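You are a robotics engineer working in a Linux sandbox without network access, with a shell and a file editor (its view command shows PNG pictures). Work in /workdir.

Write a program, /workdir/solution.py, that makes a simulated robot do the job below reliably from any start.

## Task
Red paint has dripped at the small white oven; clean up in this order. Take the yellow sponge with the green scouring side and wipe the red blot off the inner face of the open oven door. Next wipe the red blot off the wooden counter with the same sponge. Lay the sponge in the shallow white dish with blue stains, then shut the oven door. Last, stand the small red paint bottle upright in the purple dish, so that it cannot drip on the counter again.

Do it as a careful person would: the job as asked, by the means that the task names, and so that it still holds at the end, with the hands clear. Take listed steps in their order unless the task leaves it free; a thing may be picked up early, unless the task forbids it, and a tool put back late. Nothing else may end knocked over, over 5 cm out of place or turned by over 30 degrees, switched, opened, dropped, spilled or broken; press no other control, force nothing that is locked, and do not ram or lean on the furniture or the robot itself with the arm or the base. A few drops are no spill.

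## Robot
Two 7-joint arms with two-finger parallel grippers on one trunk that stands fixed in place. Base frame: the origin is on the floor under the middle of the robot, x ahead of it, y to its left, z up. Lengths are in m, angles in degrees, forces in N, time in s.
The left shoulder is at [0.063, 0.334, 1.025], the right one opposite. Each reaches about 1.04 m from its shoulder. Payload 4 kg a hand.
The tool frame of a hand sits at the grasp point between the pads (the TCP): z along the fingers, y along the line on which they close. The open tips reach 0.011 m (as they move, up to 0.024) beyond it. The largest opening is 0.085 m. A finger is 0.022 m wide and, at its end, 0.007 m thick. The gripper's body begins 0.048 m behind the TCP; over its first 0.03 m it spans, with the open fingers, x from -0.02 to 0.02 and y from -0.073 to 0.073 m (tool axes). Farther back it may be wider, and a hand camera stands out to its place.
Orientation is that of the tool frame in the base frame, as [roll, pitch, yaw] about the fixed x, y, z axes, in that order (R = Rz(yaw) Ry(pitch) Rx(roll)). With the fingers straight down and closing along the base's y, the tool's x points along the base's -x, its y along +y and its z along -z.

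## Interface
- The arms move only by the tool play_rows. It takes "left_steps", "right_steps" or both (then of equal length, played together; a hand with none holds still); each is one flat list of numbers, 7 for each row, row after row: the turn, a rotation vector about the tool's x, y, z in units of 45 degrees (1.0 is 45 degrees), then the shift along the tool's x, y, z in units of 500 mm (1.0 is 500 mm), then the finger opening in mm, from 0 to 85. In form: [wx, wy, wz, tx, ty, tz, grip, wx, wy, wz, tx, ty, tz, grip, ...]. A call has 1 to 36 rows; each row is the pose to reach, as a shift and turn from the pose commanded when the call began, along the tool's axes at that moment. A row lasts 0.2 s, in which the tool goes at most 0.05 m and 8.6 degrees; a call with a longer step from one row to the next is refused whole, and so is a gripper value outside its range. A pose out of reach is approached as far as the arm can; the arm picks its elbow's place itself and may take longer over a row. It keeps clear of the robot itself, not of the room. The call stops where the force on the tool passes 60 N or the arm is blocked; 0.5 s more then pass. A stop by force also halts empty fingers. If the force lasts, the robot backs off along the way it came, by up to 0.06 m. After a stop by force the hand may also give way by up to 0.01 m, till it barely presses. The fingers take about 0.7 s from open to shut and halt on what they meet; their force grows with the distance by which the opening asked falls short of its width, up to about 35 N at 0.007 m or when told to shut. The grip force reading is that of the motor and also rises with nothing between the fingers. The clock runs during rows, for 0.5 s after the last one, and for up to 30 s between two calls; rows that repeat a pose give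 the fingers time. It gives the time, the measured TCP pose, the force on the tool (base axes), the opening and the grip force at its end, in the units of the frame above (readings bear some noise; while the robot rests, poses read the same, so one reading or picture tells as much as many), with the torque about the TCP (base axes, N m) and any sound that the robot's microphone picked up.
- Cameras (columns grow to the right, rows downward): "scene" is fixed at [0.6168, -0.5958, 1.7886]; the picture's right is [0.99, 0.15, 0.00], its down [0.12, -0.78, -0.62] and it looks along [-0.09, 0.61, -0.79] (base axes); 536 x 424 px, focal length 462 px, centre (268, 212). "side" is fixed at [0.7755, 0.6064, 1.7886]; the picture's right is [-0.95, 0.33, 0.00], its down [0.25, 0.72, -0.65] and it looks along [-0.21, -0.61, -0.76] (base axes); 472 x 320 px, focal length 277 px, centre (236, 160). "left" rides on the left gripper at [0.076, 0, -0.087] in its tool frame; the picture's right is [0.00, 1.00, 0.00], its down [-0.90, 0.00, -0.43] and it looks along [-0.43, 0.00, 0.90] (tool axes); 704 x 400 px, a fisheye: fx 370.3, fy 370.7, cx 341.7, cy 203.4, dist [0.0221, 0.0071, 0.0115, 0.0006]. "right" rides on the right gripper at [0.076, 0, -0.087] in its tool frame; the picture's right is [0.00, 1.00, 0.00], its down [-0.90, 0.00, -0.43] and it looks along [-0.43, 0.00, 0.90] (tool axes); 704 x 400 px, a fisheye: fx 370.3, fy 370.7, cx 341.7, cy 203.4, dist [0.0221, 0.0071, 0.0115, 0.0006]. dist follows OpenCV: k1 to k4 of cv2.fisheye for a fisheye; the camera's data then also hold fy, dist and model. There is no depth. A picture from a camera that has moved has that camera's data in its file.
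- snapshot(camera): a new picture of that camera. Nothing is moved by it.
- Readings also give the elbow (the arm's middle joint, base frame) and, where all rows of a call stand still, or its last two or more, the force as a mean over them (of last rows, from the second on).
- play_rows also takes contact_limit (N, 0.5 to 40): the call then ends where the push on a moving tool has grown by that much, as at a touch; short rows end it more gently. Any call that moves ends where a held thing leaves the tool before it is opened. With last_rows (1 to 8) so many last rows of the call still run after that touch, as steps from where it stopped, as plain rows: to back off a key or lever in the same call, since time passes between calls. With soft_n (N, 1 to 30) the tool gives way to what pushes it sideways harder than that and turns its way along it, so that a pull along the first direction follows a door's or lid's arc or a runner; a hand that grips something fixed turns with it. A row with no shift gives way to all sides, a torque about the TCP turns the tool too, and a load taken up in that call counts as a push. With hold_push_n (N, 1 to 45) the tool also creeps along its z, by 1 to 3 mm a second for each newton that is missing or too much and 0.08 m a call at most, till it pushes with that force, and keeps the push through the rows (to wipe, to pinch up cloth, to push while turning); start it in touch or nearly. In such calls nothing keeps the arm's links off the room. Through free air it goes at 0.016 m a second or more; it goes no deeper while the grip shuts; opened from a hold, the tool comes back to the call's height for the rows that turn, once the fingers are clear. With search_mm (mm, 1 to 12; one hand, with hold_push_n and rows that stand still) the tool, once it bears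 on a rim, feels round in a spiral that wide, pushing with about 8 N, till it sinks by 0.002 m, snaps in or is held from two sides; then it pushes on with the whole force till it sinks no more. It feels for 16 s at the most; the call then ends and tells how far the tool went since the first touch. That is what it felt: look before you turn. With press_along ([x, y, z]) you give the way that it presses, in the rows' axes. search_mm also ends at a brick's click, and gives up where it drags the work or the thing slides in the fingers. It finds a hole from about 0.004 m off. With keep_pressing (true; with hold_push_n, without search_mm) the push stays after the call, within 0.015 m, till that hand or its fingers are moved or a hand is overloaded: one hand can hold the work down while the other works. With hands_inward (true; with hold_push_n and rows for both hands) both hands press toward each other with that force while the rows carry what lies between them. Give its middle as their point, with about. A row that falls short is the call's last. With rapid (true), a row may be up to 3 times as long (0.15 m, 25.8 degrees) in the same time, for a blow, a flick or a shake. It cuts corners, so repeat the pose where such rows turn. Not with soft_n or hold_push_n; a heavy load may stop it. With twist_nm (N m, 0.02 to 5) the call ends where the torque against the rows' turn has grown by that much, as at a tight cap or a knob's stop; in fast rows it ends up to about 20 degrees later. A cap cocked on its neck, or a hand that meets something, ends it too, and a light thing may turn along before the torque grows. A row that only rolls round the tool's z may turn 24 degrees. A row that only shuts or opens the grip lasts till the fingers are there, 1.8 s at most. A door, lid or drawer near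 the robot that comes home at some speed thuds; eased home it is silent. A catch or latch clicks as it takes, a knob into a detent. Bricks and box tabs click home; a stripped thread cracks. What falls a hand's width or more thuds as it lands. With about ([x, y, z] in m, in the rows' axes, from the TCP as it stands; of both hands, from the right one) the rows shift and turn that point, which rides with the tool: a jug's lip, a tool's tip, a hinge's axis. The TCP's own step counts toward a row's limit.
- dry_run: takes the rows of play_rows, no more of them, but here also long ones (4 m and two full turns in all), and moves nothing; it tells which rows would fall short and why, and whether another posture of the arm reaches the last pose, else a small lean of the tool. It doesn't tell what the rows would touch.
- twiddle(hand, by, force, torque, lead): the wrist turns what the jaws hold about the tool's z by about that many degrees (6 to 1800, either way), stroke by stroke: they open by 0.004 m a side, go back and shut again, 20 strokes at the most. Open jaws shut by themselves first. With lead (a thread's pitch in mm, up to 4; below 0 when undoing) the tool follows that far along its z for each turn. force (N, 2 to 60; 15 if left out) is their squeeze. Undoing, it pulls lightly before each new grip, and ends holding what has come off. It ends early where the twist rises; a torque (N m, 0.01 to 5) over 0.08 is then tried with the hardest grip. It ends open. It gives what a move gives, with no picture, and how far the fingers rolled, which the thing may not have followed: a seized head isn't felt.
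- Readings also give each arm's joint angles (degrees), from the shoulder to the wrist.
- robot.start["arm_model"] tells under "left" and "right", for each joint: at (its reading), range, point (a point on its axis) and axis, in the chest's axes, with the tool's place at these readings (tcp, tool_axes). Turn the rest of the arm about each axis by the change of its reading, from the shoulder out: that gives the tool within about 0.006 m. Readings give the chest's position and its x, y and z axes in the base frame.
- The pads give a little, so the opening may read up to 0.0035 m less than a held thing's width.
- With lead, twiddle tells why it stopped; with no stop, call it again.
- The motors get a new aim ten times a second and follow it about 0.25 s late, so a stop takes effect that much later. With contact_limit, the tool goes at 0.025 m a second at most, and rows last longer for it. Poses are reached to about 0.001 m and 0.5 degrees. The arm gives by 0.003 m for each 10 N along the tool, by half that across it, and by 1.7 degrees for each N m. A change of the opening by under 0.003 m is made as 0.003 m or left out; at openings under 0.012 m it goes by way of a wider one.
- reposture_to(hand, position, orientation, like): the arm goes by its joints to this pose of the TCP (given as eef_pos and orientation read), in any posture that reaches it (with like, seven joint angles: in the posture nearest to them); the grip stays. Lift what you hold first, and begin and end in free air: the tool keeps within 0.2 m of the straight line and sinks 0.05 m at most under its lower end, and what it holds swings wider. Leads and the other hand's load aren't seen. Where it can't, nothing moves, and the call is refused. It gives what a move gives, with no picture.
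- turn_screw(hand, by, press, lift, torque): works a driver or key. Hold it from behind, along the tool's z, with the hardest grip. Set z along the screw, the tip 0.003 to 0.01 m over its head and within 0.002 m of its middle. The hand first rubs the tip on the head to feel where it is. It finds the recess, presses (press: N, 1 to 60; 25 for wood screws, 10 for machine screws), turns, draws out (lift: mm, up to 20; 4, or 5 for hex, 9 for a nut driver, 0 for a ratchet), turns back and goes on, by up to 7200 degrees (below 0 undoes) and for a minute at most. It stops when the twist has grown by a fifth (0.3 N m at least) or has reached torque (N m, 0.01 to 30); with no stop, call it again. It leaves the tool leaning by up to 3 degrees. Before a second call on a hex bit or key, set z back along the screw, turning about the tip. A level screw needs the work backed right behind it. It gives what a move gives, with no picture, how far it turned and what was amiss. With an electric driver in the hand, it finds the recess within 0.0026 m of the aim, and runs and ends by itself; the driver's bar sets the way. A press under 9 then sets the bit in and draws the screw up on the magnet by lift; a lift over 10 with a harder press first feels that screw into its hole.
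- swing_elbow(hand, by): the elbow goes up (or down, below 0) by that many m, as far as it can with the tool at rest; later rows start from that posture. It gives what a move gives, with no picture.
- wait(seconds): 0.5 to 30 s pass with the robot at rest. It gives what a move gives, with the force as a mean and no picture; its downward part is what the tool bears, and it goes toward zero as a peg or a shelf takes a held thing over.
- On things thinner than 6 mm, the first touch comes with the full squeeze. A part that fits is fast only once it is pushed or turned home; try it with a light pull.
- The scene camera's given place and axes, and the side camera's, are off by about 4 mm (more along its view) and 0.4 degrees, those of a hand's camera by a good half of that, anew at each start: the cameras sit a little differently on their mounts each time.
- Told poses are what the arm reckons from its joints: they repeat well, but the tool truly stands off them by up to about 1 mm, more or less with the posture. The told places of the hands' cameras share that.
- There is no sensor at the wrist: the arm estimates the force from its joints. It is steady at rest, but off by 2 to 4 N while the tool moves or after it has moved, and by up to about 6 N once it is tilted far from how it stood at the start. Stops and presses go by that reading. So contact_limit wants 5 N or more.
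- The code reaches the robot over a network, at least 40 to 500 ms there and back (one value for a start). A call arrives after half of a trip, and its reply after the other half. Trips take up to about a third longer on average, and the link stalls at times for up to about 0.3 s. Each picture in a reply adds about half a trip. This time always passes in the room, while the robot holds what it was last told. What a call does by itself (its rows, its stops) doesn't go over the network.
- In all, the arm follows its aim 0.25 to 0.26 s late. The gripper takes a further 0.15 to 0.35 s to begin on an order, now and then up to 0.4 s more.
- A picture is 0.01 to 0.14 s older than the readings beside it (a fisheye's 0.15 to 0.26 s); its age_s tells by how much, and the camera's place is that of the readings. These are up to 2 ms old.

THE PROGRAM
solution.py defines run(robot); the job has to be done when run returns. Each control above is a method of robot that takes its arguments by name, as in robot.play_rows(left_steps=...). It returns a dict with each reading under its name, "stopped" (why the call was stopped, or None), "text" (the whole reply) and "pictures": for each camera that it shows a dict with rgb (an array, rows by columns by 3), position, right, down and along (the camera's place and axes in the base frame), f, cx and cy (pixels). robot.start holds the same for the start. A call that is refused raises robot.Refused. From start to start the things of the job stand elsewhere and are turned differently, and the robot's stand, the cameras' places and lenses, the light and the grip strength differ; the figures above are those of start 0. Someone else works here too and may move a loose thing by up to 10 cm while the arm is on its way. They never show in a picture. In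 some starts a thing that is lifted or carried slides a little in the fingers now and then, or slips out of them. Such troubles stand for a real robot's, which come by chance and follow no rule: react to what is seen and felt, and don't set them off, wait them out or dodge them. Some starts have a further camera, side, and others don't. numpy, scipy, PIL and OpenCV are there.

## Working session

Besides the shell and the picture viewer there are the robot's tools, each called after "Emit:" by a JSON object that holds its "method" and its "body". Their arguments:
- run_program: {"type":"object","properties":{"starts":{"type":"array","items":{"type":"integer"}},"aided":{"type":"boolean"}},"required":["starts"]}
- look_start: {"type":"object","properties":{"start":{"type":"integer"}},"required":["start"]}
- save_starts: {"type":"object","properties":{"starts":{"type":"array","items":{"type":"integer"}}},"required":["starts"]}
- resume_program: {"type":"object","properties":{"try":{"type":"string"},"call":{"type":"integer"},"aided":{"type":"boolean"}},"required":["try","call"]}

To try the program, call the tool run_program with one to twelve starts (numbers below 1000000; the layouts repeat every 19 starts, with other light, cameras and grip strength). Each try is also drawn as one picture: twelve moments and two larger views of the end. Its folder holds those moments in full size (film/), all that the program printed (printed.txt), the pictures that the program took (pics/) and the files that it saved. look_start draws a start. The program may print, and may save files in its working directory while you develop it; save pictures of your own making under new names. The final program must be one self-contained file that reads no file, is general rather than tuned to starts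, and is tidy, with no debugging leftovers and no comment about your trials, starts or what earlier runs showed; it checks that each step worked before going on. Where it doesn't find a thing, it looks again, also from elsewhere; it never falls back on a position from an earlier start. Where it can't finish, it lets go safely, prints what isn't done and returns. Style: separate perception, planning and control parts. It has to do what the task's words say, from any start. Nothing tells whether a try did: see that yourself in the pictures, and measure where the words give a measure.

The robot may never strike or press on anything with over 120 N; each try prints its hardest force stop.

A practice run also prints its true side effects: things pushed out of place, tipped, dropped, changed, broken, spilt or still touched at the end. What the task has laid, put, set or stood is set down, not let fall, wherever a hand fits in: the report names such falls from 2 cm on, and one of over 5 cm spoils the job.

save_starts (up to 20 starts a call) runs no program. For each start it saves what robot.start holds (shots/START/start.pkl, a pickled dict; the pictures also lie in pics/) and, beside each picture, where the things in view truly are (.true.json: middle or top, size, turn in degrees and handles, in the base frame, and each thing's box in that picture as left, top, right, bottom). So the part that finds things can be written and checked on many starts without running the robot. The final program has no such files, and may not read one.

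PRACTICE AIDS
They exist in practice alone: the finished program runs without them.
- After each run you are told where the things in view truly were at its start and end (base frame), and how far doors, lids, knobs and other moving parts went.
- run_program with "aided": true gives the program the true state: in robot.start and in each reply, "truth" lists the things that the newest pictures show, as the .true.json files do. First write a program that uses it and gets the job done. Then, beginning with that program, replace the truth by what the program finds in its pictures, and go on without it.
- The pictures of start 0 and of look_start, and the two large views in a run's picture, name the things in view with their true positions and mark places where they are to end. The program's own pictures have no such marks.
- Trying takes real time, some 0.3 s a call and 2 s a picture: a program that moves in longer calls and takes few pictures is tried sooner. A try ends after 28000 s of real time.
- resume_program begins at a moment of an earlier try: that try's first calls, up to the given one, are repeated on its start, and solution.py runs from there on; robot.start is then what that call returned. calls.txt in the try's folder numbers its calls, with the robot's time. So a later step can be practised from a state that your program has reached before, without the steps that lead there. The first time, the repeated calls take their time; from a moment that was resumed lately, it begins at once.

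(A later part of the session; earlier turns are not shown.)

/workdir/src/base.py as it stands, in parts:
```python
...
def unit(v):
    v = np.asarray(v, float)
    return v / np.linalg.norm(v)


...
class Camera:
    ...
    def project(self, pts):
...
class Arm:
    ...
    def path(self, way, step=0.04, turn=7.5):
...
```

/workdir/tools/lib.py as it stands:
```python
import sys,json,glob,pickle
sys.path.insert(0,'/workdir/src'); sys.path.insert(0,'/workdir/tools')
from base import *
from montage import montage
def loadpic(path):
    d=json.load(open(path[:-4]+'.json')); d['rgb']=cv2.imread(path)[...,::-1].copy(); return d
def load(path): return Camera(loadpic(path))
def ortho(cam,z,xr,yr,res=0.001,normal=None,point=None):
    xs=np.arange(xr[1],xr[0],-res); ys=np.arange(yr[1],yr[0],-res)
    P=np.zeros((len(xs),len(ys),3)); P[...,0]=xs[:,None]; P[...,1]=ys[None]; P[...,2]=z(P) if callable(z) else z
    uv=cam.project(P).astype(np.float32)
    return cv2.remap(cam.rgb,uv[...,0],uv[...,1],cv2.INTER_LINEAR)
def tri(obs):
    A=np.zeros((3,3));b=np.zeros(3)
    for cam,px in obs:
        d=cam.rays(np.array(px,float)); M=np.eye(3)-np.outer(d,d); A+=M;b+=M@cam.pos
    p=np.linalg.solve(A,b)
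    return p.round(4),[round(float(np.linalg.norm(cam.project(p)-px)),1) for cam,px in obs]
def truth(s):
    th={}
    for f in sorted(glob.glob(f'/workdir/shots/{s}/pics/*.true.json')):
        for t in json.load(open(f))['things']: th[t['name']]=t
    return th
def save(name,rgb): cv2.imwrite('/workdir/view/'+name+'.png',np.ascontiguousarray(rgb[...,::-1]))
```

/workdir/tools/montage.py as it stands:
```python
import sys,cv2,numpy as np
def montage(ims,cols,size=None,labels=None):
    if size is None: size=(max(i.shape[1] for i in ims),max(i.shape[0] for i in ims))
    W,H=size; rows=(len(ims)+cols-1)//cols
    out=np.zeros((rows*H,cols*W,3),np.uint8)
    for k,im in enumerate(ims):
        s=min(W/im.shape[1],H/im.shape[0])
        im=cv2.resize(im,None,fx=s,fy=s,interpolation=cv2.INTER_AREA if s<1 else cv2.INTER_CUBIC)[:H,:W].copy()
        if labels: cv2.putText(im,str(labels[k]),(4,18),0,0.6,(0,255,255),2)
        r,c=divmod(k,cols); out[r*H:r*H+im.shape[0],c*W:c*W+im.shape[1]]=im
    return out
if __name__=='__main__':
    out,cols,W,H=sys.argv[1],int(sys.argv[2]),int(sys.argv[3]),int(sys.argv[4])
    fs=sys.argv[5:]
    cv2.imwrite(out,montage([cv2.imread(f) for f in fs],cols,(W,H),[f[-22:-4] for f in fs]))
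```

Emit:
{"method": "run_program", "body": {"starts": [19,20,21,22,23,24,25,26,27,28], "aided": true}}

```text
start 19: the program ran to its end; ended at 24 s after 9 calls; force stops 0; side effects: none; picture: runs/008_start19/film.png
truly, at the start (base frame, m): sponge middle [0.606, -0.131, 0.916]; mixing dish middle [0.77, -0.05, 0.91], turned 0.0 degrees; clay oven door middle [0.667, -0.311, 0.938], turned to 82.7 degrees (shut 0.0, open 88.0); separated paint bottle middle [0.746, 0.166, 0.949], turned 158.0 degrees; bead sorting dish middle [0.697, 0.279, 0.918], turned -10.0 degrees
truly, at the end (base frame, m): sponge middle [0.606, -0.131, 0.916]; mixing dish middle [0.77, -0.05, 0.91], turned 0.0 degrees; clay oven door middle [0.667, -0.311, 0.938], turned to 82.7 degrees (shut 0.0, open 88.0); separated paint bottle middle [0.746, 0.166, 0.949], turned 158.0 degrees; bead sorting dish middle [0.697, 0.279, 0.918], turned -10.0 degrees; bead tumbler start key middle [0.85, 0.27, 1.012], slid to -0.0 (shut 0.0, open 0.003); bead tumbler middle [0.88, 0.343, 0.955], turned -90.0 degrees; sealed bead barrel middle [0.61, 0.41, 0.95], turned 0.0 degrees; clay scale tare button middle [0.864, -0.005, 0.919], slid to -0.0 (shut 0.0, open 0.002); bead tumbler front roller middle [0.846, 0.38, 0.94], turned to 0.0 degrees (shut 0.0, open 360.0); clay scale middle [0.95, 0.05, 0.909], turned -90.0 degrees; bead tumbler rear roller middle [0.914, 0.38, 0.94], turned to 0.0 degrees (shut 0.0, open 360.0); lump of clay middle [0.672, 0.527, 0.916]; lump of clay middle [0.579, 0.528, 0.914]; bead tumbler cord middle [1.06, 0.25, 0.924]; clay star middle [0.924, -0.324, 1.169], turned 40.0 degrees
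truly, parts that move: clay oven door turns from 0 (shut) to 88 (open) degrees: 82.7 at the start, 82.7 to 82.7 on the way, 82.7 at the end; bead tumbler start key slides from 0 (shut) to 3 (open) mm: -0 at the start, -0 to -0 on the way, -0 at the end; bead tumbler front roller turns from 0 (shut) to 360 (open) degrees: 0 at the start, 0 to 0 on the way, 0 at the end; bead tumbler rear roller turns from 0 (shut) to 360 (open) degrees: 0 at the start, 0 to 0 on the way, 0 at the end; clay oven temperature dial turns from 0 (shut) to 270 (open) degrees: 0 at the start, 0 to 0 on the way, 0 at the end; clay scale tare button slides from 0 (shut) to 2 (open) mm: -0 at the start, -0 to -0 on the way, -0 at the end

start 20: the program ran to its end; ended at 23 s after 9 calls; force stops 0; side effects: none; picture: runs/008_start20/film.png
truly, at the start (base frame, m): sponge middle [0.581, -0.093, 0.916]; mixing dish middle [0.74, -0.011, 0.91], turned -179.0 degrees; clay oven door middle [0.667, -0.311, 0.938], turned to 82.7 degrees (shut 0.0, open 88.0); separated paint bottle middle [0.624, 0.177, 0.949], turned -125.0 degrees; bead sorting dish middle [0.735, 0.217, 0.918], turned 89.0 degrees
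truly, at the end (base frame, m): sponge middle [0.581, -0.093, 0.916]; mixing dish middle [0.74, -0.011, 0.91], turned -179.0 degrees; clay oven door middle [0.667, -0.311, 0.938], turned to 82.7 degrees (shut 0.0, open 88.0); separated paint bottle middle [0.624, 0.177, 0.949], turned -125.0 degrees; bead sorting dish middle [0.735, 0.217, 0.918], turned 89.0 degrees; sealed bead barrel middle [0.61, 0.41, 0.95], turned 0.0 degrees; bead tumbler start key middle [0.85, 0.27, 1.012], slid to -0.0 (shut 0.0, open 0.003); bead tumbler middle [0.88, 0.343, 0.955], turned -90.0 degrees; clay scale tare button middle [0.864, -0.005, 0.919], slid to -0.0 (shut 0.0, open 0.002); bead tumbler front roller middle [0.846, 0.38, 0.94], turned to 0.0 degrees (shut 0.0, open 360.0); lump of clay middle [0.579, 0.528, 0.914]; lump of clay middle [0.672, 0.527, 0.916]; bead tumbler rear roller middle [0.914, 0.38, 0.94], turned to 0.0 degrees (shut 0.0, open 360.0)
truly, parts that move: clay oven door turns from 0 (shut) to 88 (open) degrees: 82.7 at the start, 82.7 to 82.7 on the way, 82.7 at the end; bead tumbler start key slides from 0 (shut) to 3 (open) mm: -0 at the start, -0 to -0 on the way, -0 at the end; bead tumbler front roller turns from 0 (shut) to 360 (open) degrees: 0 at the start, 0 to 0 on the way, 0 at the end; bead tumbler rear roller turns from 0 (shut) to 360 (open) degrees: 0 at the start, 0 to 0 on the way, 0 at the end; clay oven temperature dial turns from 0 (shut) to 270 (open) degrees: 0 at the start, 0 to 0 on the way, 0 at the end; clay scale tare button slides from 0 (shut) to 2 (open) mm: -0 at the start, -0 to -0 on the way, -0 at the end

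start 21: the program ran to its end; ended at 26 s after 9 calls; force stops 0; side effects: none; picture: runs/008_start21/film.png
truly, at the start (base frame, m): sponge middle [0.616, -0.045, 0.916]; mixing dish middle [0.77, 0.0, 0.91], turned 0.0 degrees; clay oven door middle [0.667, -0.261, 0.938], turned to 82.7 degrees (shut 0.0, open 88.0); separated paint bottle middle [0.626, 0.368, 0.949], turned -14.0 degrees; bead sorting dish middle [0.714, 0.22, 0.918], turned 108.0 degrees
truly, at the end (base frame, m): sponge middle [0.616, -0.045, 0.916]; mixing dish middle [0.77, 0.0, 0.91], turned 0.0 degrees; clay oven door middle [0.667, -0.261, 0.938], turned to 82.7 degrees (shut 0.0, open 88.0); separated paint bottle middle [0.626, 0.368, 0.949], turned -14.0 degrees; bead sorting dish middle [0.714, 0.22, 0.918], turned 108.0 degrees; sealed bead barrel middle [0.61, 0.46, 0.95], turned 0.0 degrees; lump of clay middle [0.579, 0.578, 0.914]; lump of clay middle [0.672, 0.577, 0.916]; bead tumbler start key middle [0.85, 0.32, 1.012], slid to -0.0 (shut 0.0, open 0.003); bead tumbler front roller middle [0.846, 0.43, 0.94], turned to 0.0 degrees (shut 0.0, open 360.0); clay scale tare button middle [0.864, 0.045, 0.919], slid to -0.0 (shut 0.0, open 0.002); bead tumbler middle [0.88, 0.393, 0.955], turned -90.0 degrees; bead tumbler rear roller middle [0.914, 0.43, 0.94], turned to 0.0 degrees (shut 0.0, open 360.0); paint shaker start key middle [0.832, 0.647, 0.932], slid to -0.0 (shut 0.0, open 0.003); separated paint bottle middle [0.6, 0.77, 0.949], turned -90.0 degrees; clay scale middle [0.95, 0.1, 0.909], turned -90.0 degrees
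truly, parts that move: clay oven door turns from 0 (shut) to 88 (open) degrees: 82.7 at the start, 82.7 to 82.7 on the way, 82.7 at the end; bead tumbler start key slides from 0 (shut) to 3 (open) mm: -0 at the start, -0 to -0 on the way, -0 at the end; bead tumbler front roller turns from 0 (shut) to 360 (open) degrees: 0 at the start, 0 to 0 on the way, 0 at the end; bead tumbler rear roller turns from 0 (shut) to 360 (open) degrees: 0 at the start, 0 to 0 on the way, 0 at the end; clay oven temperature dial turns from 0 (shut) to 270 (open) degrees: -0 at the start, -0 to -0 on the way, -0 at the end; clay oven timer dial turns from 0 (shut) to 270 (open) degrees: -0 at the start, -0 to -0 on the way, -0 at the end; clay scale tare button slides from 0 (shut) to 2 (open) mm: -0 at the start, -0 to -0 on the way, -0 at the end; paint shaker start key slides from 0 (shut) to 3 (open) mm: -0 at the start, -0 to -0 on the way, -0 at the end

start 22: the program ran to its end; ended at 26 s after 9 calls; force stops 0; side effects: none; picture: runs/008_start22/film.png
truly, at the start (base frame, m): sponge middle [0.588, -0.041, 0.916]; mixing dish middle [0.77, 0.0, 0.91], turned 0.0 degrees; clay oven door middle [0.667, -0.261, 0.938], turned to 82.7 degrees (shut 0.0, open 88.0); separated paint bottle middle [0.733, 0.481, 0.949], turned -60.0 degrees; bead sorting dish middle [0.744, 0.188, 0.918], turned 95.0 degrees
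truly, at the end (base frame, m): sponge middle [0.588, -0.041, 0.916]; mixing dish middle [0.77, 0.0, 0.91], turned 0.0 degrees; clay oven door middle [0.667, -0.261, 0.938], turned to 82.7 degrees (shut 0.0, open 88.0); separated paint bottle middle [0.733, 0.481, 0.949], turned -60.0 degrees; bead sorting dish middle [0.744, 0.188, 0.918], turned 95.0 degrees; sealed bead barrel middle [0.61, 0.46, 0.95], turned 0.0 degrees; lump of clay middle [0.672, 0.577, 0.916]; lump of clay middle [0.579, 0.578, 0.914]; bead tumbler front roller middle [0.846, 0.43, 0.94], turned to 0.0 degrees (shut 0.0, open 360.0); bead tumbler start key middle [0.85, 0.32, 1.012], slid to -0.0 (shut 0.0, open 0.003); paint shaker start key middle [0.832, 0.647, 0.932], slid to -0.0 (shut 0.0, open 0.003); bead tumbler middle [0.88, 0.393, 0.955], turned -90.0 degrees; bead tumbler rear roller middle [0.914, 0.43, 0.94], turned to 0.0 degrees (shut 0.0, open 360.0); separated paint bottle middle [0.6, 0.77, 0.949], turned -90.0 degrees; paint shaker cradle middle [0.881, 0.7, 0.963], turned to -0.0 degrees (shut -25.0, open 25.0); paint shaker middle [0.88, 0.7, 0.95], turned -90.0 degrees
truly, parts that move: clay oven door turns from 0 (shut) to 88 (open) degrees: 82.7 at the start, 82.7 to 82.7 on the way, 82.7 at the end; bead tumbler start key slides from 0 (shut) to 3 (open) mm: -0 at the start, -0 to -0 on the way, -0 at the end; bead tumbler front roller turns from 0 (shut) to 360 (open) degrees: 0 at the start, 0 to 0 on the way, 0 at the end; bead tumbler rear roller turns from 0 (shut) to 360 (open) degrees: 0 at the start, 0 to 0 on the way, 0 at the end; clay oven temperature dial turns from 0 (shut) to 270 (open) degrees: -0 at the start, -0 to -0 on the way, -0 at the end;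 clay oven timer dial turns from 0 (shut) to 270 (open) degrees: -0 at the start, -0 to -0 on the way, -0 at the end; clay scale tare button slides from 0 (shut) to 2 (open) mm: -0 at the start, -0 to -0 on the way, -0 at the end; paint shaker start key slides from 0 (shut) to 3 (open) mm: -0 at the start, -0 to -0 on the way, -0 at the end

start 23: the program ran to its end; ended at 26 s after 9 calls; force stops 0; side effects: none; picture: runs/008_start23/film.png
truly, at the start (base frame, m): sponge middle [0.547, -0.084, 0.916]; mixing dish middle [0.742, -0.035, 0.91], turned -90.0 degrees; clay oven door middle [0.667, -0.311, 0.938], turned to 82.7 degrees (shut 0.0, open 88.0); separated paint bottle middle [0.617, 0.171, 0.949], turned 107.0 degrees; bead sorting dish middle [0.73, 0.24, 0.918], turned 0.0 degrees
truly, at the end (base frame, m): sponge middle [0.547, -0.084, 0.916]; mixing dish middle [0.742, -0.035, 0.91], turned -90.0 degrees; clay oven door middle [0.667, -0.311, 0.938], turned to 82.7 degrees (shut 0.0, open 88.0); separated paint bottle middle [0.617, 0.171, 0.949], turned 107.0 degrees; bead sorting dish middle [0.73, 0.24, 0.918], turned 0.0 degrees; sealed bead barrel middle [0.61, 0.41, 0.95], turned 0.0 degrees; bead tumbler start key middle [0.85, 0.27, 1.012], slid to -0.0 (shut 0.0, open 0.003); bead tumbler middle [0.88, 0.343, 0.955], turned -90.0 degrees; bead tumbler front roller middle [0.846, 0.38, 0.94], turned to 0.0 degrees (shut 0.0, open 360.0); lump of clay middle [0.579, 0.528, 0.914]; clay scale tare button middle [0.864, -0.005, 0.919], slid to -0.0 (shut 0.0, open 0.002); lump of clay middle [0.672, 0.527, 0.916]; bead tumbler rear roller middle [0.914, 0.38, 0.94], turned to 0.0 degrees (shut 0.0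, open 360.0)
truly, parts that move: clay oven door turns from 0 (shut) to 88 (open) degrees: 82.7 at the start, 82.7 to 82.7 on the way, 82.7 at the end; bead tumbler start key slides from 0 (shut) to 3 (open) mm: -0 at the start, -0 to -0 on the way, -0 at the end; bead tumbler front roller turns from 0 (shut) to 360 (open) degrees: 0 at the start, 0 to 0 on the way, 0 at the end; bead tumbler rear roller turns from 0 (shut) to 360 (open) degrees: 0 at the start, 0 to 0 on the way, 0 at the end; clay oven temperature dial turns from 0 (shut) to 270 (open) degrees: -0 at the start, -0 to -0 on the way, -0 at the end; clay scale tare button slides from 0 (shut) to 2 (open) mm: -0 at the start, -0 to -0 on the way, -0 at the end

start 24: the program ran to its end; ended at 24 s after 9 calls; force stops 0; side effects: none; picture: runs/008_start24/film.png
truly, at the start (base frame, m): sponge middle [0.634, -0.088, 0.916]; mixing dish middle [0.77, -0.05, 0.91], turned 0.0 degrees; clay oven door middle [0.667, -0.311, 0.938], turned to 82.7 degrees (shut 0.0, open 88.0); separated paint bottle middle [0.727, 0.308, 0.949], turned -12.0 degrees; bead sorting dish middle [0.751, 0.1, 0.918], turned 83.0 degrees
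truly, at the end (base frame, m): sponge middle [0.634, -0.088, 0.916]; mixing dish middle [0.77, -0.05, 0.91], turned 0.0 degrees; clay oven door middle [0.667, -0.311, 0.938], turned to 82.7 degrees (shut 0.0, open 88.0); separated paint bottle middle [0.727, 0.308, 0.949], turned -12.0 degrees; bead sorting dish middle [0.751, 0.1, 0.918], turned 83.0 degrees; sealed bead barrel middle [0.61, 0.41, 0.95], turned 0.0 degrees; bead tumbler start key middle [0.85, 0.27, 1.012], slid to -0.0 (shut 0.0, open 0.003); bead tumbler front roller middle [0.846, 0.38, 0.94], turned to 0.0 degrees (shut 0.0, open 360.0); bead tumbler middle [0.88, 0.343, 0.955], turned -90.0 degrees; lump of clay middle [0.672, 0.527, 0.916]; lump of clay middle [0.579, 0.528, 0.914]; bead tumbler rear roller middle [0.914, 0.38, 0.94], turned to 0.0 degrees (shut 0.0, open 360.0); clay scale tare button middle [0.864, -0.005, 0.919], slid to -0.0 (shut 0.0, open 0.002); paint shaker start key middle [0.832, 0.597, 0.932], slid to -0.0 (shut 0.0, open 0.003); clay scale middle [0.95, 0.05, 0.909], turned -90.0 degrees; paint shaker cradle middle [0.881, 0.65, 0.963], turned to -0.0 degrees (shut -25.0, open 25.0)
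truly, parts that move: clay oven door turns from 0 (shut) to 88 (open) degrees: 82.7 at the start, 82.7 to 82.7 on the way, 82.7 at the end; bead tumbler start key slides from 0 (shut) to 3 (open) mm: -0 at the start, -0 to -0 on the way, -0 at the end; bead tumbler front roller turns from 0 (shut) to 360 (open) degrees: 0 at the start, 0 to 0 on the way, 0 at the end; bead tumbler rear roller turns from 0 (shut) to 360 (open) degrees: 0 at the start, 0 to 0 on the way, 0 at the end; clay oven temperature dial turns from 0 (shut) to 270 (open) degrees: 0 at the start, 0 to 0 on the way, 0 at the end; clay scale tare button slides from 0 (shut) to 2 (open) mm: -0 at the start, -0 to -0 on the way, -0 at the end; paint shaker start key slides from 0 (shut) to 3 (open) mm: -0 at the start, -0 to -0 on the way, -0 at the end; paint shaker cradle turns from -25 (shut) to 25 (open) degrees: -0 at the start, -0 to -0 on the way, -0 at the end

start 25: the program ran to its end; ended at 23 s after 9 calls; force stops 0; side effects: none; picture: runs/008_start25/film.png
truly, at the start (base frame, m): sponge middle [0.638, -0.073, 0.916]; mixing dish middle [0.77, -0.05, 0.91], turned 0.0 degrees; clay oven door middle [0.667, -0.311, 0.938], turned to 82.7 degrees (shut 0.0, open 88.0); separated paint bottle middle [0.695, 0.093, 0.949], turned -128.0 degrees; bead sorting dish middle [0.688, 0.225, 0.918], turned -93.0 degrees
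truly, at the end (base frame, m): sponge middle [0.638, -0.073, 0.916]; mixing dish middle [0.77, -0.05, 0.91], turned 0.0 degrees; clay oven door middle [0.667, -0.311, 0.938], turned to 82.7 degrees (shut 0.0, open 88.0); separated paint bottle middle [0.695, 0.093, 0.949], turned -128.0 degrees; bead sorting dish middle [0.688, 0.225, 0.918], turned -93.0 degrees; bead tumbler start key middle [0.85, 0.27, 1.012], slid to -0.0 (shut 0.0, open 0.003); clay scale tare button middle [0.864, -0.005, 0.919], slid to -0.0 (shut 0.0, open 0.002); sealed bead barrel middle [0.61, 0.41, 0.95], turned 0.0 degrees; bead tumbler middle [0.88, 0.343, 0.955], turned -90.0 degrees; clay scale middle [0.95, 0.05, 0.909], turned -90.0 degrees; bead tumbler front roller middle [0.846, 0.38, 0.94], turned to 0.0 degrees (shut 0.0, open 360.0); bead tumbler rear roller middle [0.914, 0.38, 0.94], turned to 0.0 degrees (shut 0.0, open 360.0); clay star middle [0.924, -0.324, 1.169], turned 40.0 degrees
truly, parts that move: clay oven door turns from 0 (shut) to 88 (open) degrees: 82.7 at the start, 82.7 to 82.7 on the way, 82.7 at the end; bead tumbler start key slides from 0 (shut) to 3 (open) mm: -0 at the start, -0 to -0 on the way, -0 at the end; bead tumbler front roller turns from 0 (shut) to 360 (open) degrees: 0 at the start, 0 to 0 on the way, 0 at the end; bead tumbler rear roller turns from 0 (shut) to 360 (open) degrees: 0 at the start, 0 to 0 on the way, 0 at the end; clay oven temperature dial turns from 0 (shut) to 270 (open) degrees: 0 at the start, 0 to 0 on the way, 0 at the end; clay scale tare button slides from 0 (shut) to 2 (open) mm: -0 at the start, -0 to -0 on the way, -0 at the end

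start 26: the program ran to its end; ended at 22 s after 9 calls; force stops 0; side effects: none; picture: runs/008_start26/film.png
truly, at the start (base frame, m): sponge middle [0.645, -0.093, 0.916]; mixing dish middle [0.77, -0.05, 0.91], turned 0.0 degrees; clay oven door middle [0.667, -0.311, 0.938], turned to 82.7 degrees (shut 0.0, open 88.0); separated paint bottle middle [0.601, 0.303, 0.949], turned -8.0 degrees; bead sorting dish middle [0.715, 0.237, 0.918], turned 72.0 degrees
truly, at the end (base frame, m): sponge middle [0.645, -0.093, 0.916]; mixing dish middle [0.77, -0.05, 0.91], turned 0.0 degrees; clay oven door middle [0.667, -0.311, 0.938], turned to 82.7 degrees (shut 0.0, open 88.0); separated paint bottle middle [0.601, 0.303, 0.949], turned -8.0 degrees; bead sorting dish middle [0.715, 0.237, 0.918], turned 72.0 degrees; sealed bead barrel middle [0.61, 0.41, 0.95], turned 0.0 degrees; lump of clay middle [0.579, 0.528, 0.914]; lump of clay middle [0.672, 0.527, 0.916]; clay scale tare button middle [0.864, -0.005, 0.919], slid to -0.0 (shut 0.0, open 0.002); bead tumbler start key middle [0.85, 0.27, 1.012], slid to -0.0 (shut 0.0, open 0.003); bead tumbler front roller middle [0.846, 0.38, 0.94], turned to 0.0 degrees (shut 0.0, open 360.0); bead tumbler middle [0.88, 0.343, 0.955], turned -90.0 degrees; clay scale middle [0.95, 0.05, 0.909], turned -90.0 degrees; bead tumbler rear roller middle [0.914, 0.38, 0.94], turned to 0.0 degrees (shut 0.0, open 360.0); clay star middle [0.924, -0.324, 1.169], turned 40.0 degrees; separated paint bottle middle [0.6, 0.72, 0.949], turned -90.0 degrees
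truly, parts that move: clay oven door turns from 0 (shut) to 88 (open) degrees: 82.7 at the start, 82.7 to 82.7 on the way, 82.7 at the end; bead tumbler start key slides from 0 (shut) to 3 (open) mm: -0 at the start, -0 to -0 on the way, -0 at the end; bead tumbler front roller turns from 0 (shut) to 360 (open) degrees: 0 at the start, 0 to 0 on the way, 0 at the end; bead tumbler rear roller turns from 0 (shut) to 360 (open) degrees: 0 at the start, 0 to 0 on the way, 0 at the end; clay oven temperature dial turns from 0 (shut) to 270 (open) degrees: -0 at the start, -0 to -0 on the way, -0 at the end; clay scale tare button slides from 0 (shut) to 2 (open) mm: -0 at the start, -0 to -0 on the way, -0 at the end

start 27: the program ran to its end; ended at 22 s after 9 calls; force stops 0; side effects: none; picture: runs/008_start27/film.png
truly, at the start (base frame, m): sponge middle [0.564, -0.165, 0.916]; mixing dish middle [0.77, -0.1, 0.91], turned 0.0 degrees; clay oven door middle [0.667, -0.361, 0.938], turned to 82.7 degrees (shut 0.0, open 88.0); separated paint bottle middle [0.527, 0.232, 0.949], turned -172.0 degrees; bead sorting dish middle [0.694, 0.106, 0.918], turned -178.0 degrees
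truly, at the end (base frame, m): sponge middle [0.564, -0.165, 0.916]; mixing dish middle [0.77, -0.1, 0.91], turned 0.0 degrees; clay oven door middle [0.667, -0.361, 0.938], turned to 82.7 degrees (shut 0.0, open 88.0); separated paint bottle middle [0.527, 0.232, 0.949], turned -172.0 degrees; bead sorting dish middle [0.694, 0.106, 0.918], turned -178.0 degrees; sealed bead barrel middle [0.61, 0.36, 0.95], turned 0.0 degrees; lump of clay middle [0.579, 0.478, 0.914]; lump of clay middle [0.672, 0.477, 0.916]; clay scale tare button middle [0.864, -0.055, 0.919], slid to -0.0 (shut 0.0, open 0.002); bead tumbler start key middle [0.85, 0.22, 1.012], slid to -0.0 (shut 0.0, open 0.003); bead tumbler front roller middle [0.846, 0.33, 0.94], turned to 0.0 degrees (shut 0.0, open 360.0); bead tumbler middle [0.88, 0.293, 0.955], turned -90.0 degrees
truly, parts that move: clay oven door turns from 0 (shut) to 88 (open) degrees: 82.7 at the start, 82.7 to 82.7 on the way, 82.7 at the end; bead tumbler start key slides from 0 (shut) to 3 (open) mm: -0 at the start, -0 to -0 on the way, -0 at the end; bead tumbler front roller turns from 0 (shut) to 360 (open) degrees: 0 at the start, 0 to 0 on the way, 0 at the end; bead tumbler rear roller turns from 0 (shut) to 360 (open) degrees: 0 at the start, 0 to 0 on the way, 0 at the end; clay scale tare button slides from 0 (shut) to 2 (open) mm: -0 at the start, -0 to -0 on the way, -0 at the end

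start 28: the program ran to its end; ended at 23 s after 9 calls; force stops 0; side effects: none; picture: runs/008_start28/film.png
truly, at the start (base frame, m): sponge middle [0.556, -0.114, 0.916]; mixing dish middle [0.746, -0.051, 0.91], turned 87.0 degrees; clay oven door middle [0.667, -0.311, 0.938], turned to 82.7 degrees (shut 0.0, open 88.0); separated paint bottle middle [0.54, 0.224, 0.949], turned 118.0 degrees; bead sorting dish middle [0.692, 0.192, 0.918], turned 158.0 degrees
truly, at the end (base frame, m): sponge middle [0.556, -0.114, 0.916]; mixing dish middle [0.746, -0.051, 0.91], turned 87.0 degrees; clay oven door middle [0.667, -0.311, 0.938], turned to 82.7 degrees (shut 0.0, open 88.0); separated paint bottle middle [0.54, 0.224, 0.949], turned 118.0 degrees; bead sorting dish middle [0.692, 0.192, 0.918], turned 158.0 degrees; sealed bead barrel middle [0.61, 0.41, 0.95], turned 0.0 degrees; lump of clay middle [0.579, 0.528, 0.914]; bead tumbler start key middle [0.85, 0.27, 1.012], slid to -0.0 (shut 0.0, open 0.003); lump of clay middle [0.672, 0.527, 0.916]; clay scale tare button middle [0.864, -0.005, 0.919], slid to -0.0 (shut 0.0, open 0.002); bead tumbler front roller middle [0.846, 0.38, 0.94], turned to 0.0 degrees (shut 0.0, open 360.0); bead tumbler middle [0.88, 0.343, 0.955], turned -90.0 degrees
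truly, parts that move: clay oven door turns from 0 (shut) to 88 (open) degrees: 82.7 at the start, 82.7 to 82.7 on the way, 82.7 at the end; bead tumbler start key slides from 0 (shut) to 3 (open) mm: -0 at the start, -0 to -0 on the way, -0 at the end; bead tumbler front roller turns from 0 (shut) to 360 (open) degrees: 0 at the start, 0 to 0 on the way, 0 at the end; bead tumbler rear roller turns from 0 (shut) to 360 (open) degrees: 0 at the start, 0 to 0 on the way, 0 at the end; clay oven temperature dial turns from 0 (shut) to 270 (open) degrees: -0 at the start, -0 to -0 on the way, -0 at the end; clay scale tare button slides from 0 (shut) to 2 (open) mm: -0 at the start, -0 to -0 on the way, -0 at the end
```

```bash
cd /workdir; find runs -name data.pkl | head -3; python3 - <<'E'
import sys; sys.path.insert(0,'tools')
from lib import *
ims=[]
for s in range(19,29):
    d=pickle.load(open(glob.glob(f'runs/008_start{s}/**/data.pkl',recursive=True)[0],'rb'))
    ims+= [d[0]['pic']['rgb'],d[1]['pic']['rgb']]
save('a',montage(ims,4,(480,273)))
E
```

```text
runs/008_start23/data.pkl
runs/008_start26/data.pkl
runs/008_start19/data.pkl
```

View /workdir/view/a.png

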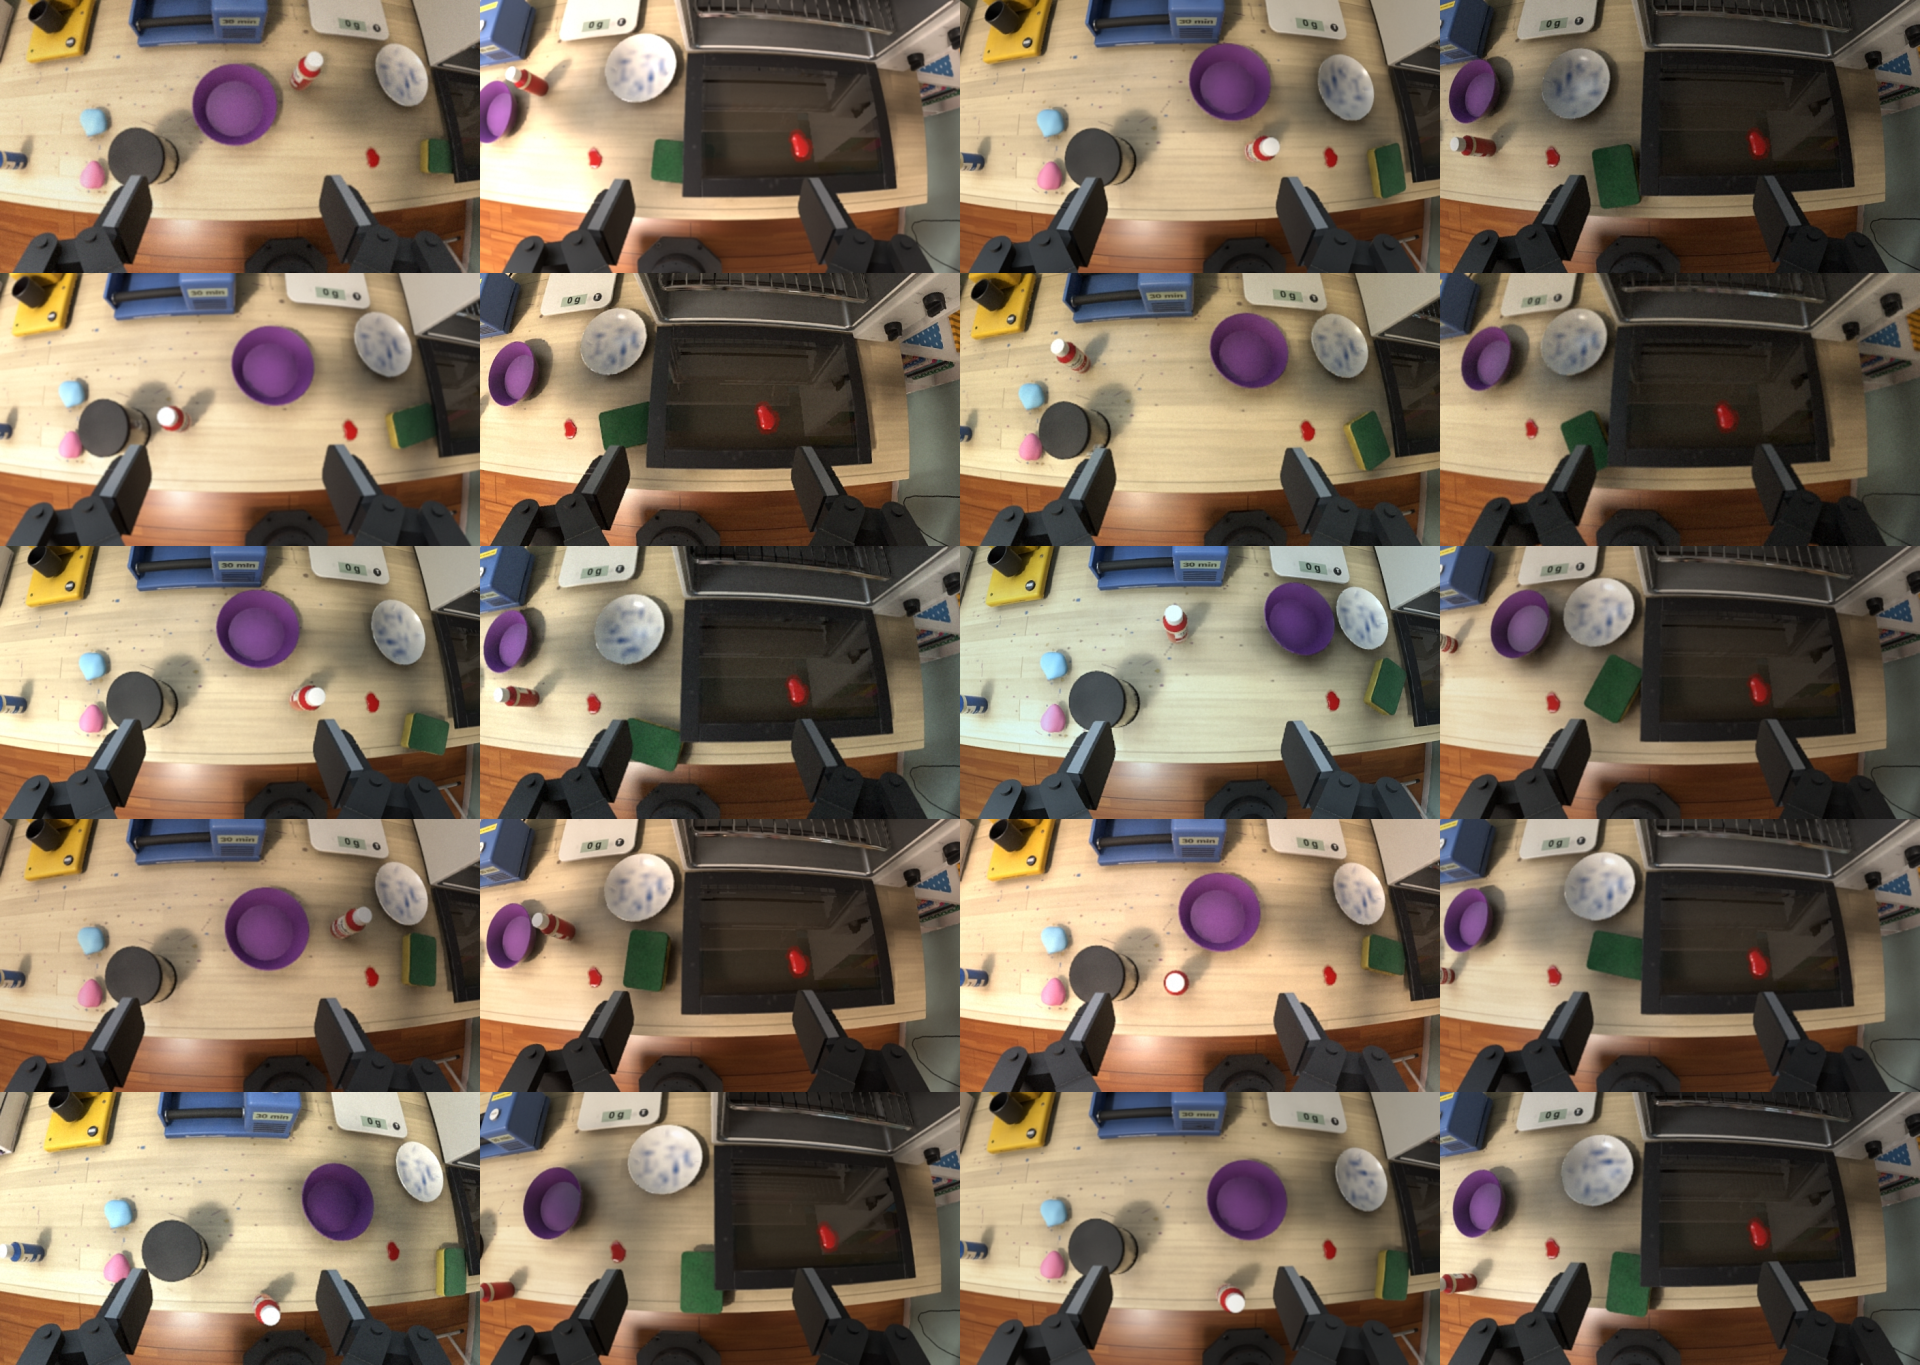

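```bash
cd /workdir; cat > /tmp/c.py <<'E'
import sys; sys.path.insert(0,'tools')
from lib import *
def col(cam,pts):
    uv=cam.project(np.array(pts)).round().astype(int).reshape(-1,2); h,w=cam.rgb.shape[:2]
    ok=(uv[:,0]>=0)&(uv[:,0]<w)&(uv[:,1]>=0)&(uv[:,1]<h)
    return np.median(cam.rgb[uv[ok,1],uv[ok,0]],0) if ok.any() else np.zeros(3)
def hs(c,g=np.ones(3)):
    h,s,v=cv2.cvtColor(np.float32([[c*g/255]]),cv2.COLOR_RGB2HSV)[0,0]; return f'{h:3.0f}/{s:.2f}/{v:.2f}'
for s in range(19,29):
    d=pickle.load(open(f'runs/008_start{s}/data.pkl','rb')); T=truth(s%19)
    for k in (0,1,2,3):
        cam=Camera(d[k]['pic'])
        dy=T['clay oven door']['centre'][1]+0.311
        g=np.stack(np.meshgrid(np.arange(0.54,0.8,0.01),np.arange(-0.05,0.4,0.01)+dy,[0.9]),-1)
        w=col(cam,g); gain=np.array([1,0.89,0.69])/(w/w[0]); gain/=gain[1]
        ring=lambda c,r,z:[[c[0]+r*np.cos(a),c[1]+r*np.sin(a),z] for a in np.arange(0,6.28,0.3)]
        sp=np.array(T['sponge']['corners']); sp[:,2]=0.91; i=np.argsort(-sp[:,1])[:2]
        print(s,d[k]['cam'][:2],'wood',w,hs(w),'| dish',hs(col(cam,ring(T['mixing dish']['centre'],0.055,0.917)),gain),'purp',hs(col(cam,ring(T['bead sorting dish']['centre'],0.02,0.905)),gain),
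          'green',hs(col(cam,ring(np.array(T['sponge']['centre'])+[0,0.015,0],0.01,0.932)),gain),'yel',hs(col(cam,[sp[i].mean(0)]),gain) if k==0 else '','blot',hs(col(cam,ring([0.608,0.03+dy],0.004,0.9)),gain),'floor',hs(col(cam,ring([0.35,0.3],0.1,0)),gain))
E
python3 /tmp/c.py
```

```text
19 le wood [159. 136. 119.]  25/0.25/0.62 | dish  52/0.19/0.66 purp 307/0.34/0.49 green 113/0.43/0.26 yel  47/0.66/0.47 blot   2/0.89/0.59 floor  49/0.34/0.83
19 ri wood [229. 200. 178.]  26/0.22/0.90 | dish  44/0.26/0.97 purp 315/0.36/0.74 green 115/0.46/0.37 yel  blot   3/0.83/0.90 floor  65/0.14/0.52
19 sc wood [155. 144. 125.]  38/0.19/0.61 | dish  49/0.14/0.71 purp 302/0.45/0.48 green 119/0.38/0.29 yel  blot  36/0.40/0.78 floor  41/0.33/0.88
19 ri wood [205. 178. 151.]  30/0.26/0.80 | dish  56/0.13/0.68 purp   0/0.00/0.00 green 121/0.44/0.32 yel  blot   2/0.82/0.78 floor  56/0.10/0.49
20 le wood [149.5 132.5 112. ]  33/0.25/0.59 | dish  62/0.14/0.54 purp 305/0.43/0.41 green 119/0.39/0.25 yel  46/0.65/0.45 blot   2/0.90/0.55 floor  40/0.35/0.82
20 ri wood [126. 116. 104.]  33/0.17/0.49 | dish  36/0.22/0.49 purp 312/0.36/0.41 green 123/0.48/0.22 yel  blot   3/0.86/0.53 floor  41/0.49/0.20
20 sc wood [131. 118. 101.]  34/0.23/0.51 | dish  48/0.16/0.41 purp 311/0.39/0.39 green 118/0.44/0.22 yel  blot  14/0.67/0.54 floor  27/0.46/0.58
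20 ri wood [137. 126. 111.]  35/0.19/0.54 | dish  63/0.12/0.50 purp 309/0.31/0.49 green 120/0.45/0.25 yel  blot   5/0.55/0.66 floor  31/0.38/0.69
21 le wood [204. 178. 143.]  34/0.30/0.80 | dish  43/0.11/0.62 purp 294/0.44/0.51 green 125/0.41/0.25 yel  42/0.49/0.59 blot   2/0.79/0.74 floor  38/0.27/0.89
21 ri wood [210. 178. 151.]  27/0.28/0.82 | dish  61/0.18/0.67 purp 307/0.35/0.58 green 124/0.47/0.26 yel  blot   3/0.84/0.79 floor  45/0.48/0.25
21 sc wood [188. 162. 128.]  34/0.32/0.74 | dish  43/0.07/0.58 purp 294/0.49/0.47 green 124/0.38/0.23 yel  blot   1/0.87/0.66 floor   0/0.00/0.00
21 ri wood [190. 159. 137.]  25/0.28/0.75 | dish  68/0.16/0.53 purp 304/0.28/0.55 green 125/0.49/0.24 yel  blot   3/0.85/0.73 floor  45/0.35/0.84
22 le wood [189. 169. 129.]  40/0.32/0.74 | dish  46/0.13/0.58 purp 293/0.47/0.41 green 127/0.42/0.26 yel  45/0.63/0.56 blot   1/0.87/0.66 floor  39/0.32/0.75
22 ri wood [192.5 169.  134. ]  36/0.30/0.75 | dish  48/0.15/0.56 purp 291/0.33/0.46 green 119/0.41/0.26 yel  blot   3/0.81/0.64 floor  48/0.31/0.25
22 sc wood [200. 173. 136.]  35/0.32/0.78 | dish  45/0.10/0.50 purp 310/0.27/0.45 green 130/0.45/0.22 yel  blot   5/0.70/0.63 floor  38/0.29/0.48
22 ri wood [199.5 176.  140. ]  36/0.30/0.78 | dish 163/0.03/0.45 purp 289/0.31/0.49 green 127/0.46/0.24 yel  blot   0/0.66/0.68 floor  27/0.38/0.68
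23 le wood [160.  144.  123.5]  34/0.23/0.63 | dish  76/0.11/0.58 purp 299/0.39/0.48 green 123/0.43/0.27 yel  48/0.62/0.47 blot   2/0.89/0.62 floor  43/0.32/0.85
23 ri wood [165. 157. 144.]  37/0.13/0.65 | dish  39/0.27/0.72 purp 314/0.36/0.59 green 119/0.46/0.31 yel  blot   3/0.85/0.73 floor  99/0.13/0.16
23 sc wood [158. 141. 124.]  30/0.22/0.62 | dish  62/0.13/0.50 purp 331/0.26/0.53 green 119/0.47/0.24 yel  blot  53/0.16/1.00 floor  45/0.36/0.47
23 ri wood [149.5 139.  127. ]  32/0.15/0.59 | dish 110/0.04/0.42 purp 310/0.34/0.52 green 121/0.47/0.28 yel  blot   5/0.36/0.73 floor  32/0.40/0.78
24 le wood [180. 177. 154.]  53/0.14/0.71 | dish  46/0.12/0.71 purp 291/0.47/0.36 green 128/0.41/0.27 yel  47/0.60/0.51 blot   2/0.87/0.67 floor  40/0.31/0.81
24 ri wood [204. 180. 149.]  34/0.27/0.80 | dish  45/0.16/0.65 purp 296/0.25/0.46 green 126/0.47/0.24 yel  blot   2/0.82/0.65 floor  28/0.39/0.11
24 sc wood [170. 153. 125.]  37/0.26/0.67 | dish  47/0.10/0.69 purp 292/0.50/0.33 green 125/0.36/0.27 yel  blot   4/0.82/0.59 floor   0/0.00/0.00
24 ri wood [201.  179.5 153.5]  33/0.24/0.79 | dish  51/0.14/0.66 purp 304/0.22/0.52 green 122/0.45/0.27 yel  blot   3/0.83/0.73 floor  39/0.34/0.75
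25 le wood [151. 131. 110.]  31/0.27/0.59 | dish  48/0.20/0.64 purp 303/0.43/0.43 green 121/0.40/0.19 yel  46/0.67/0.38 blot   2/0.89/0.55 floor  41/0.34/0.78
25 ri wood [187. 160. 139.]  26/0.26/0.73 | dish  49/0.24/0.78 purp 314/0.38/0.57 green 119/0.46/0.25 yel  blot   3/0.84/0.70 floor  43/0.20/0.16
25 sc wood [116. 110. 106.]  24/0.09/0.45 | dish  45/0.29/0.65 purp 321/0.36/0.46 green 118/0.49/0.20 yel  blot   3/0.84/0.54 floor  31/0.44/0.67
25 ri wood [155. 131. 117.]  22/0.25/0.61 | dish  50/0.27/0.60 purp 316/0.35/0.52 green 114/0.49/0.22 yel  blot   3/0.85/0.63 floor  43/0.39/0.68
26 le wood [185.5 157.  130. ]  29/0.30/0.73 | dish  43/0.20/0.78 purp 301/0.40/0.53 green 121/0.39/0.26 yel  49/0.61/0.52 blot   2/0.88/0.68 floor  39/0.33/0.90
26 ri wood [160.5 146.  132. ]  29/0.18/0.63 | dish  41/0.25/0.73 purp 314/0.35/0.53 green 123/0.49/0.24 yel  blot   3/0.84/0.67 floor  62/0.14/0.15
26 sc wood [124. 107.  91.]  29/0.27/0.49 | dish  66/0.05/0.30 purp 293/0.49/0.35 green 129/0.39/0.19 yel  blot  11/0.72/0.44 floor   0/0.00/0.00
26 ri wood [148. 135. 120.]  32/0.19/0.58 | dish  51/0.17/0.56 purp 308/0.35/0.50 green 124/0.48/0.22 yel  blot   2/0.84/0.63 floor  41/0.36/0.64
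27 le wood [168. 155. 123.]  43/0.27/0.66 | dish  35/0.12/0.93 purp 284/0.50/0.33 green 123/0.34/0.40 yel  46/0.60/0.74 blot   1/0.88/0.47 floor  36/0.28/0.87
27 ri wood [171. 154. 126.]  37/0.26/0.67 | dish  42/0.16/0.86 purp 290/0.31/0.36 green 118/0.43/0.38 yel  blot   2/0.80/0.49 floor  37/0.33/0.62
27 sc wood [165. 153. 130.]  39/0.21/0.65 | dish  40/0.21/0.74 purp 303/0.33/0.30 green 116/0.44/0.33 yel  blot   5/0.71/0.43 floor  37/0.35/0.63
27 ri wood [161. 145. 122.]  35/0.24/0.63 | dish   0/0.00/0.00 purp 291/0.21/0.42 green 115/0.44/0.42 yel  blot 359/0.30/0.67 floor  26/0.35/0.65
28 le wood [146. 130. 109.]  34/0.25/0.57 | dish  42/0.16/0.58 purp 301/0.42/0.38 green 119/0.38/0.27 yel  47/0.64/0.52 blot   2/0.89/0.53 floor  41/0.34/0.67
28 ri wood [159. 144. 133.]  25/0.16/0.62 | dish  50/0.21/0.63 purp 313/0.35/0.52 green 116/0.45/0.33 yel  blot   3/0.84/0.68 floor  46/0.37/0.12
28 sc wood [136. 123. 104.]  36/0.24/0.53 | dish  45/0.15/0.52 purp 305/0.41/0.40 green 116/0.37/0.27 yel  blot   3/0.87/0.53 floor  21/0.51/0.56
28 ri wood [163. 148. 136.]  27/0.17/0.64 | dish  60/0.17/0.56 purp 319/0.29/0.59 green 116/0.45/0.34 yel  blot   9/0.43/0.84 floor  33/0.37/0.88
```

```bash
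cd /workdir; python3 - <<'E'
import sys; sys.path.insert(0,'tools')
from lib import *
ims=[]
def sidev(cam,b):
    d=cam.pos-b; d[2]=0; u=np.cross(Z,unit(d))
    a=np.arange(-0.04,0.04,0.00025); z=np.arange(0.12,-0.02,-0.00025)
    P=b+a[None,:,None]*u+z[:,None,None]*Z
    uv=cam.project(P).astype(np.float32); im=cv2.remap(cam.rgb,uv[...,0],uv[...,1],cv2.INTER_CUBIC)
    im[::40,::6]=(0,0,255); im[::6,::40]=(0,0,255); return im
ims.append(sidev(load('runs/002_start0/pics/012_right.png'),np.array([0.746,0.166,0.9])))
ims.append(sidev(load('runs/002_start0/pics/009_right.png'),np.array([0.746,0.166,0.9])))
for s in (4,):
    d=pickle.load(open(f'shots/{s}/start.pkl','rb')); b=np.array(truth(s)['separated paint bottle']['centre']); b[2]=0.9
    ims.append(sidev(Camera(d['pictures']['scene']),b))
for s in (19,20):
    d=pickle.load(open(f'runs/008_start{s}/data.pkl','rb')); b=np.array(truth(s%19)['separated paint bottle']['centre']); b[2]=0.9
    cam=Camera(d[4]['pic']); u,v=cam.project(b+Z*0.07).astype(int); ims.append(cam.rgb[max(0,v-70):v+70,u-40:u+40])
save('a',montage(ims,5,(320,560)))
E
```

```text
(no output)
```

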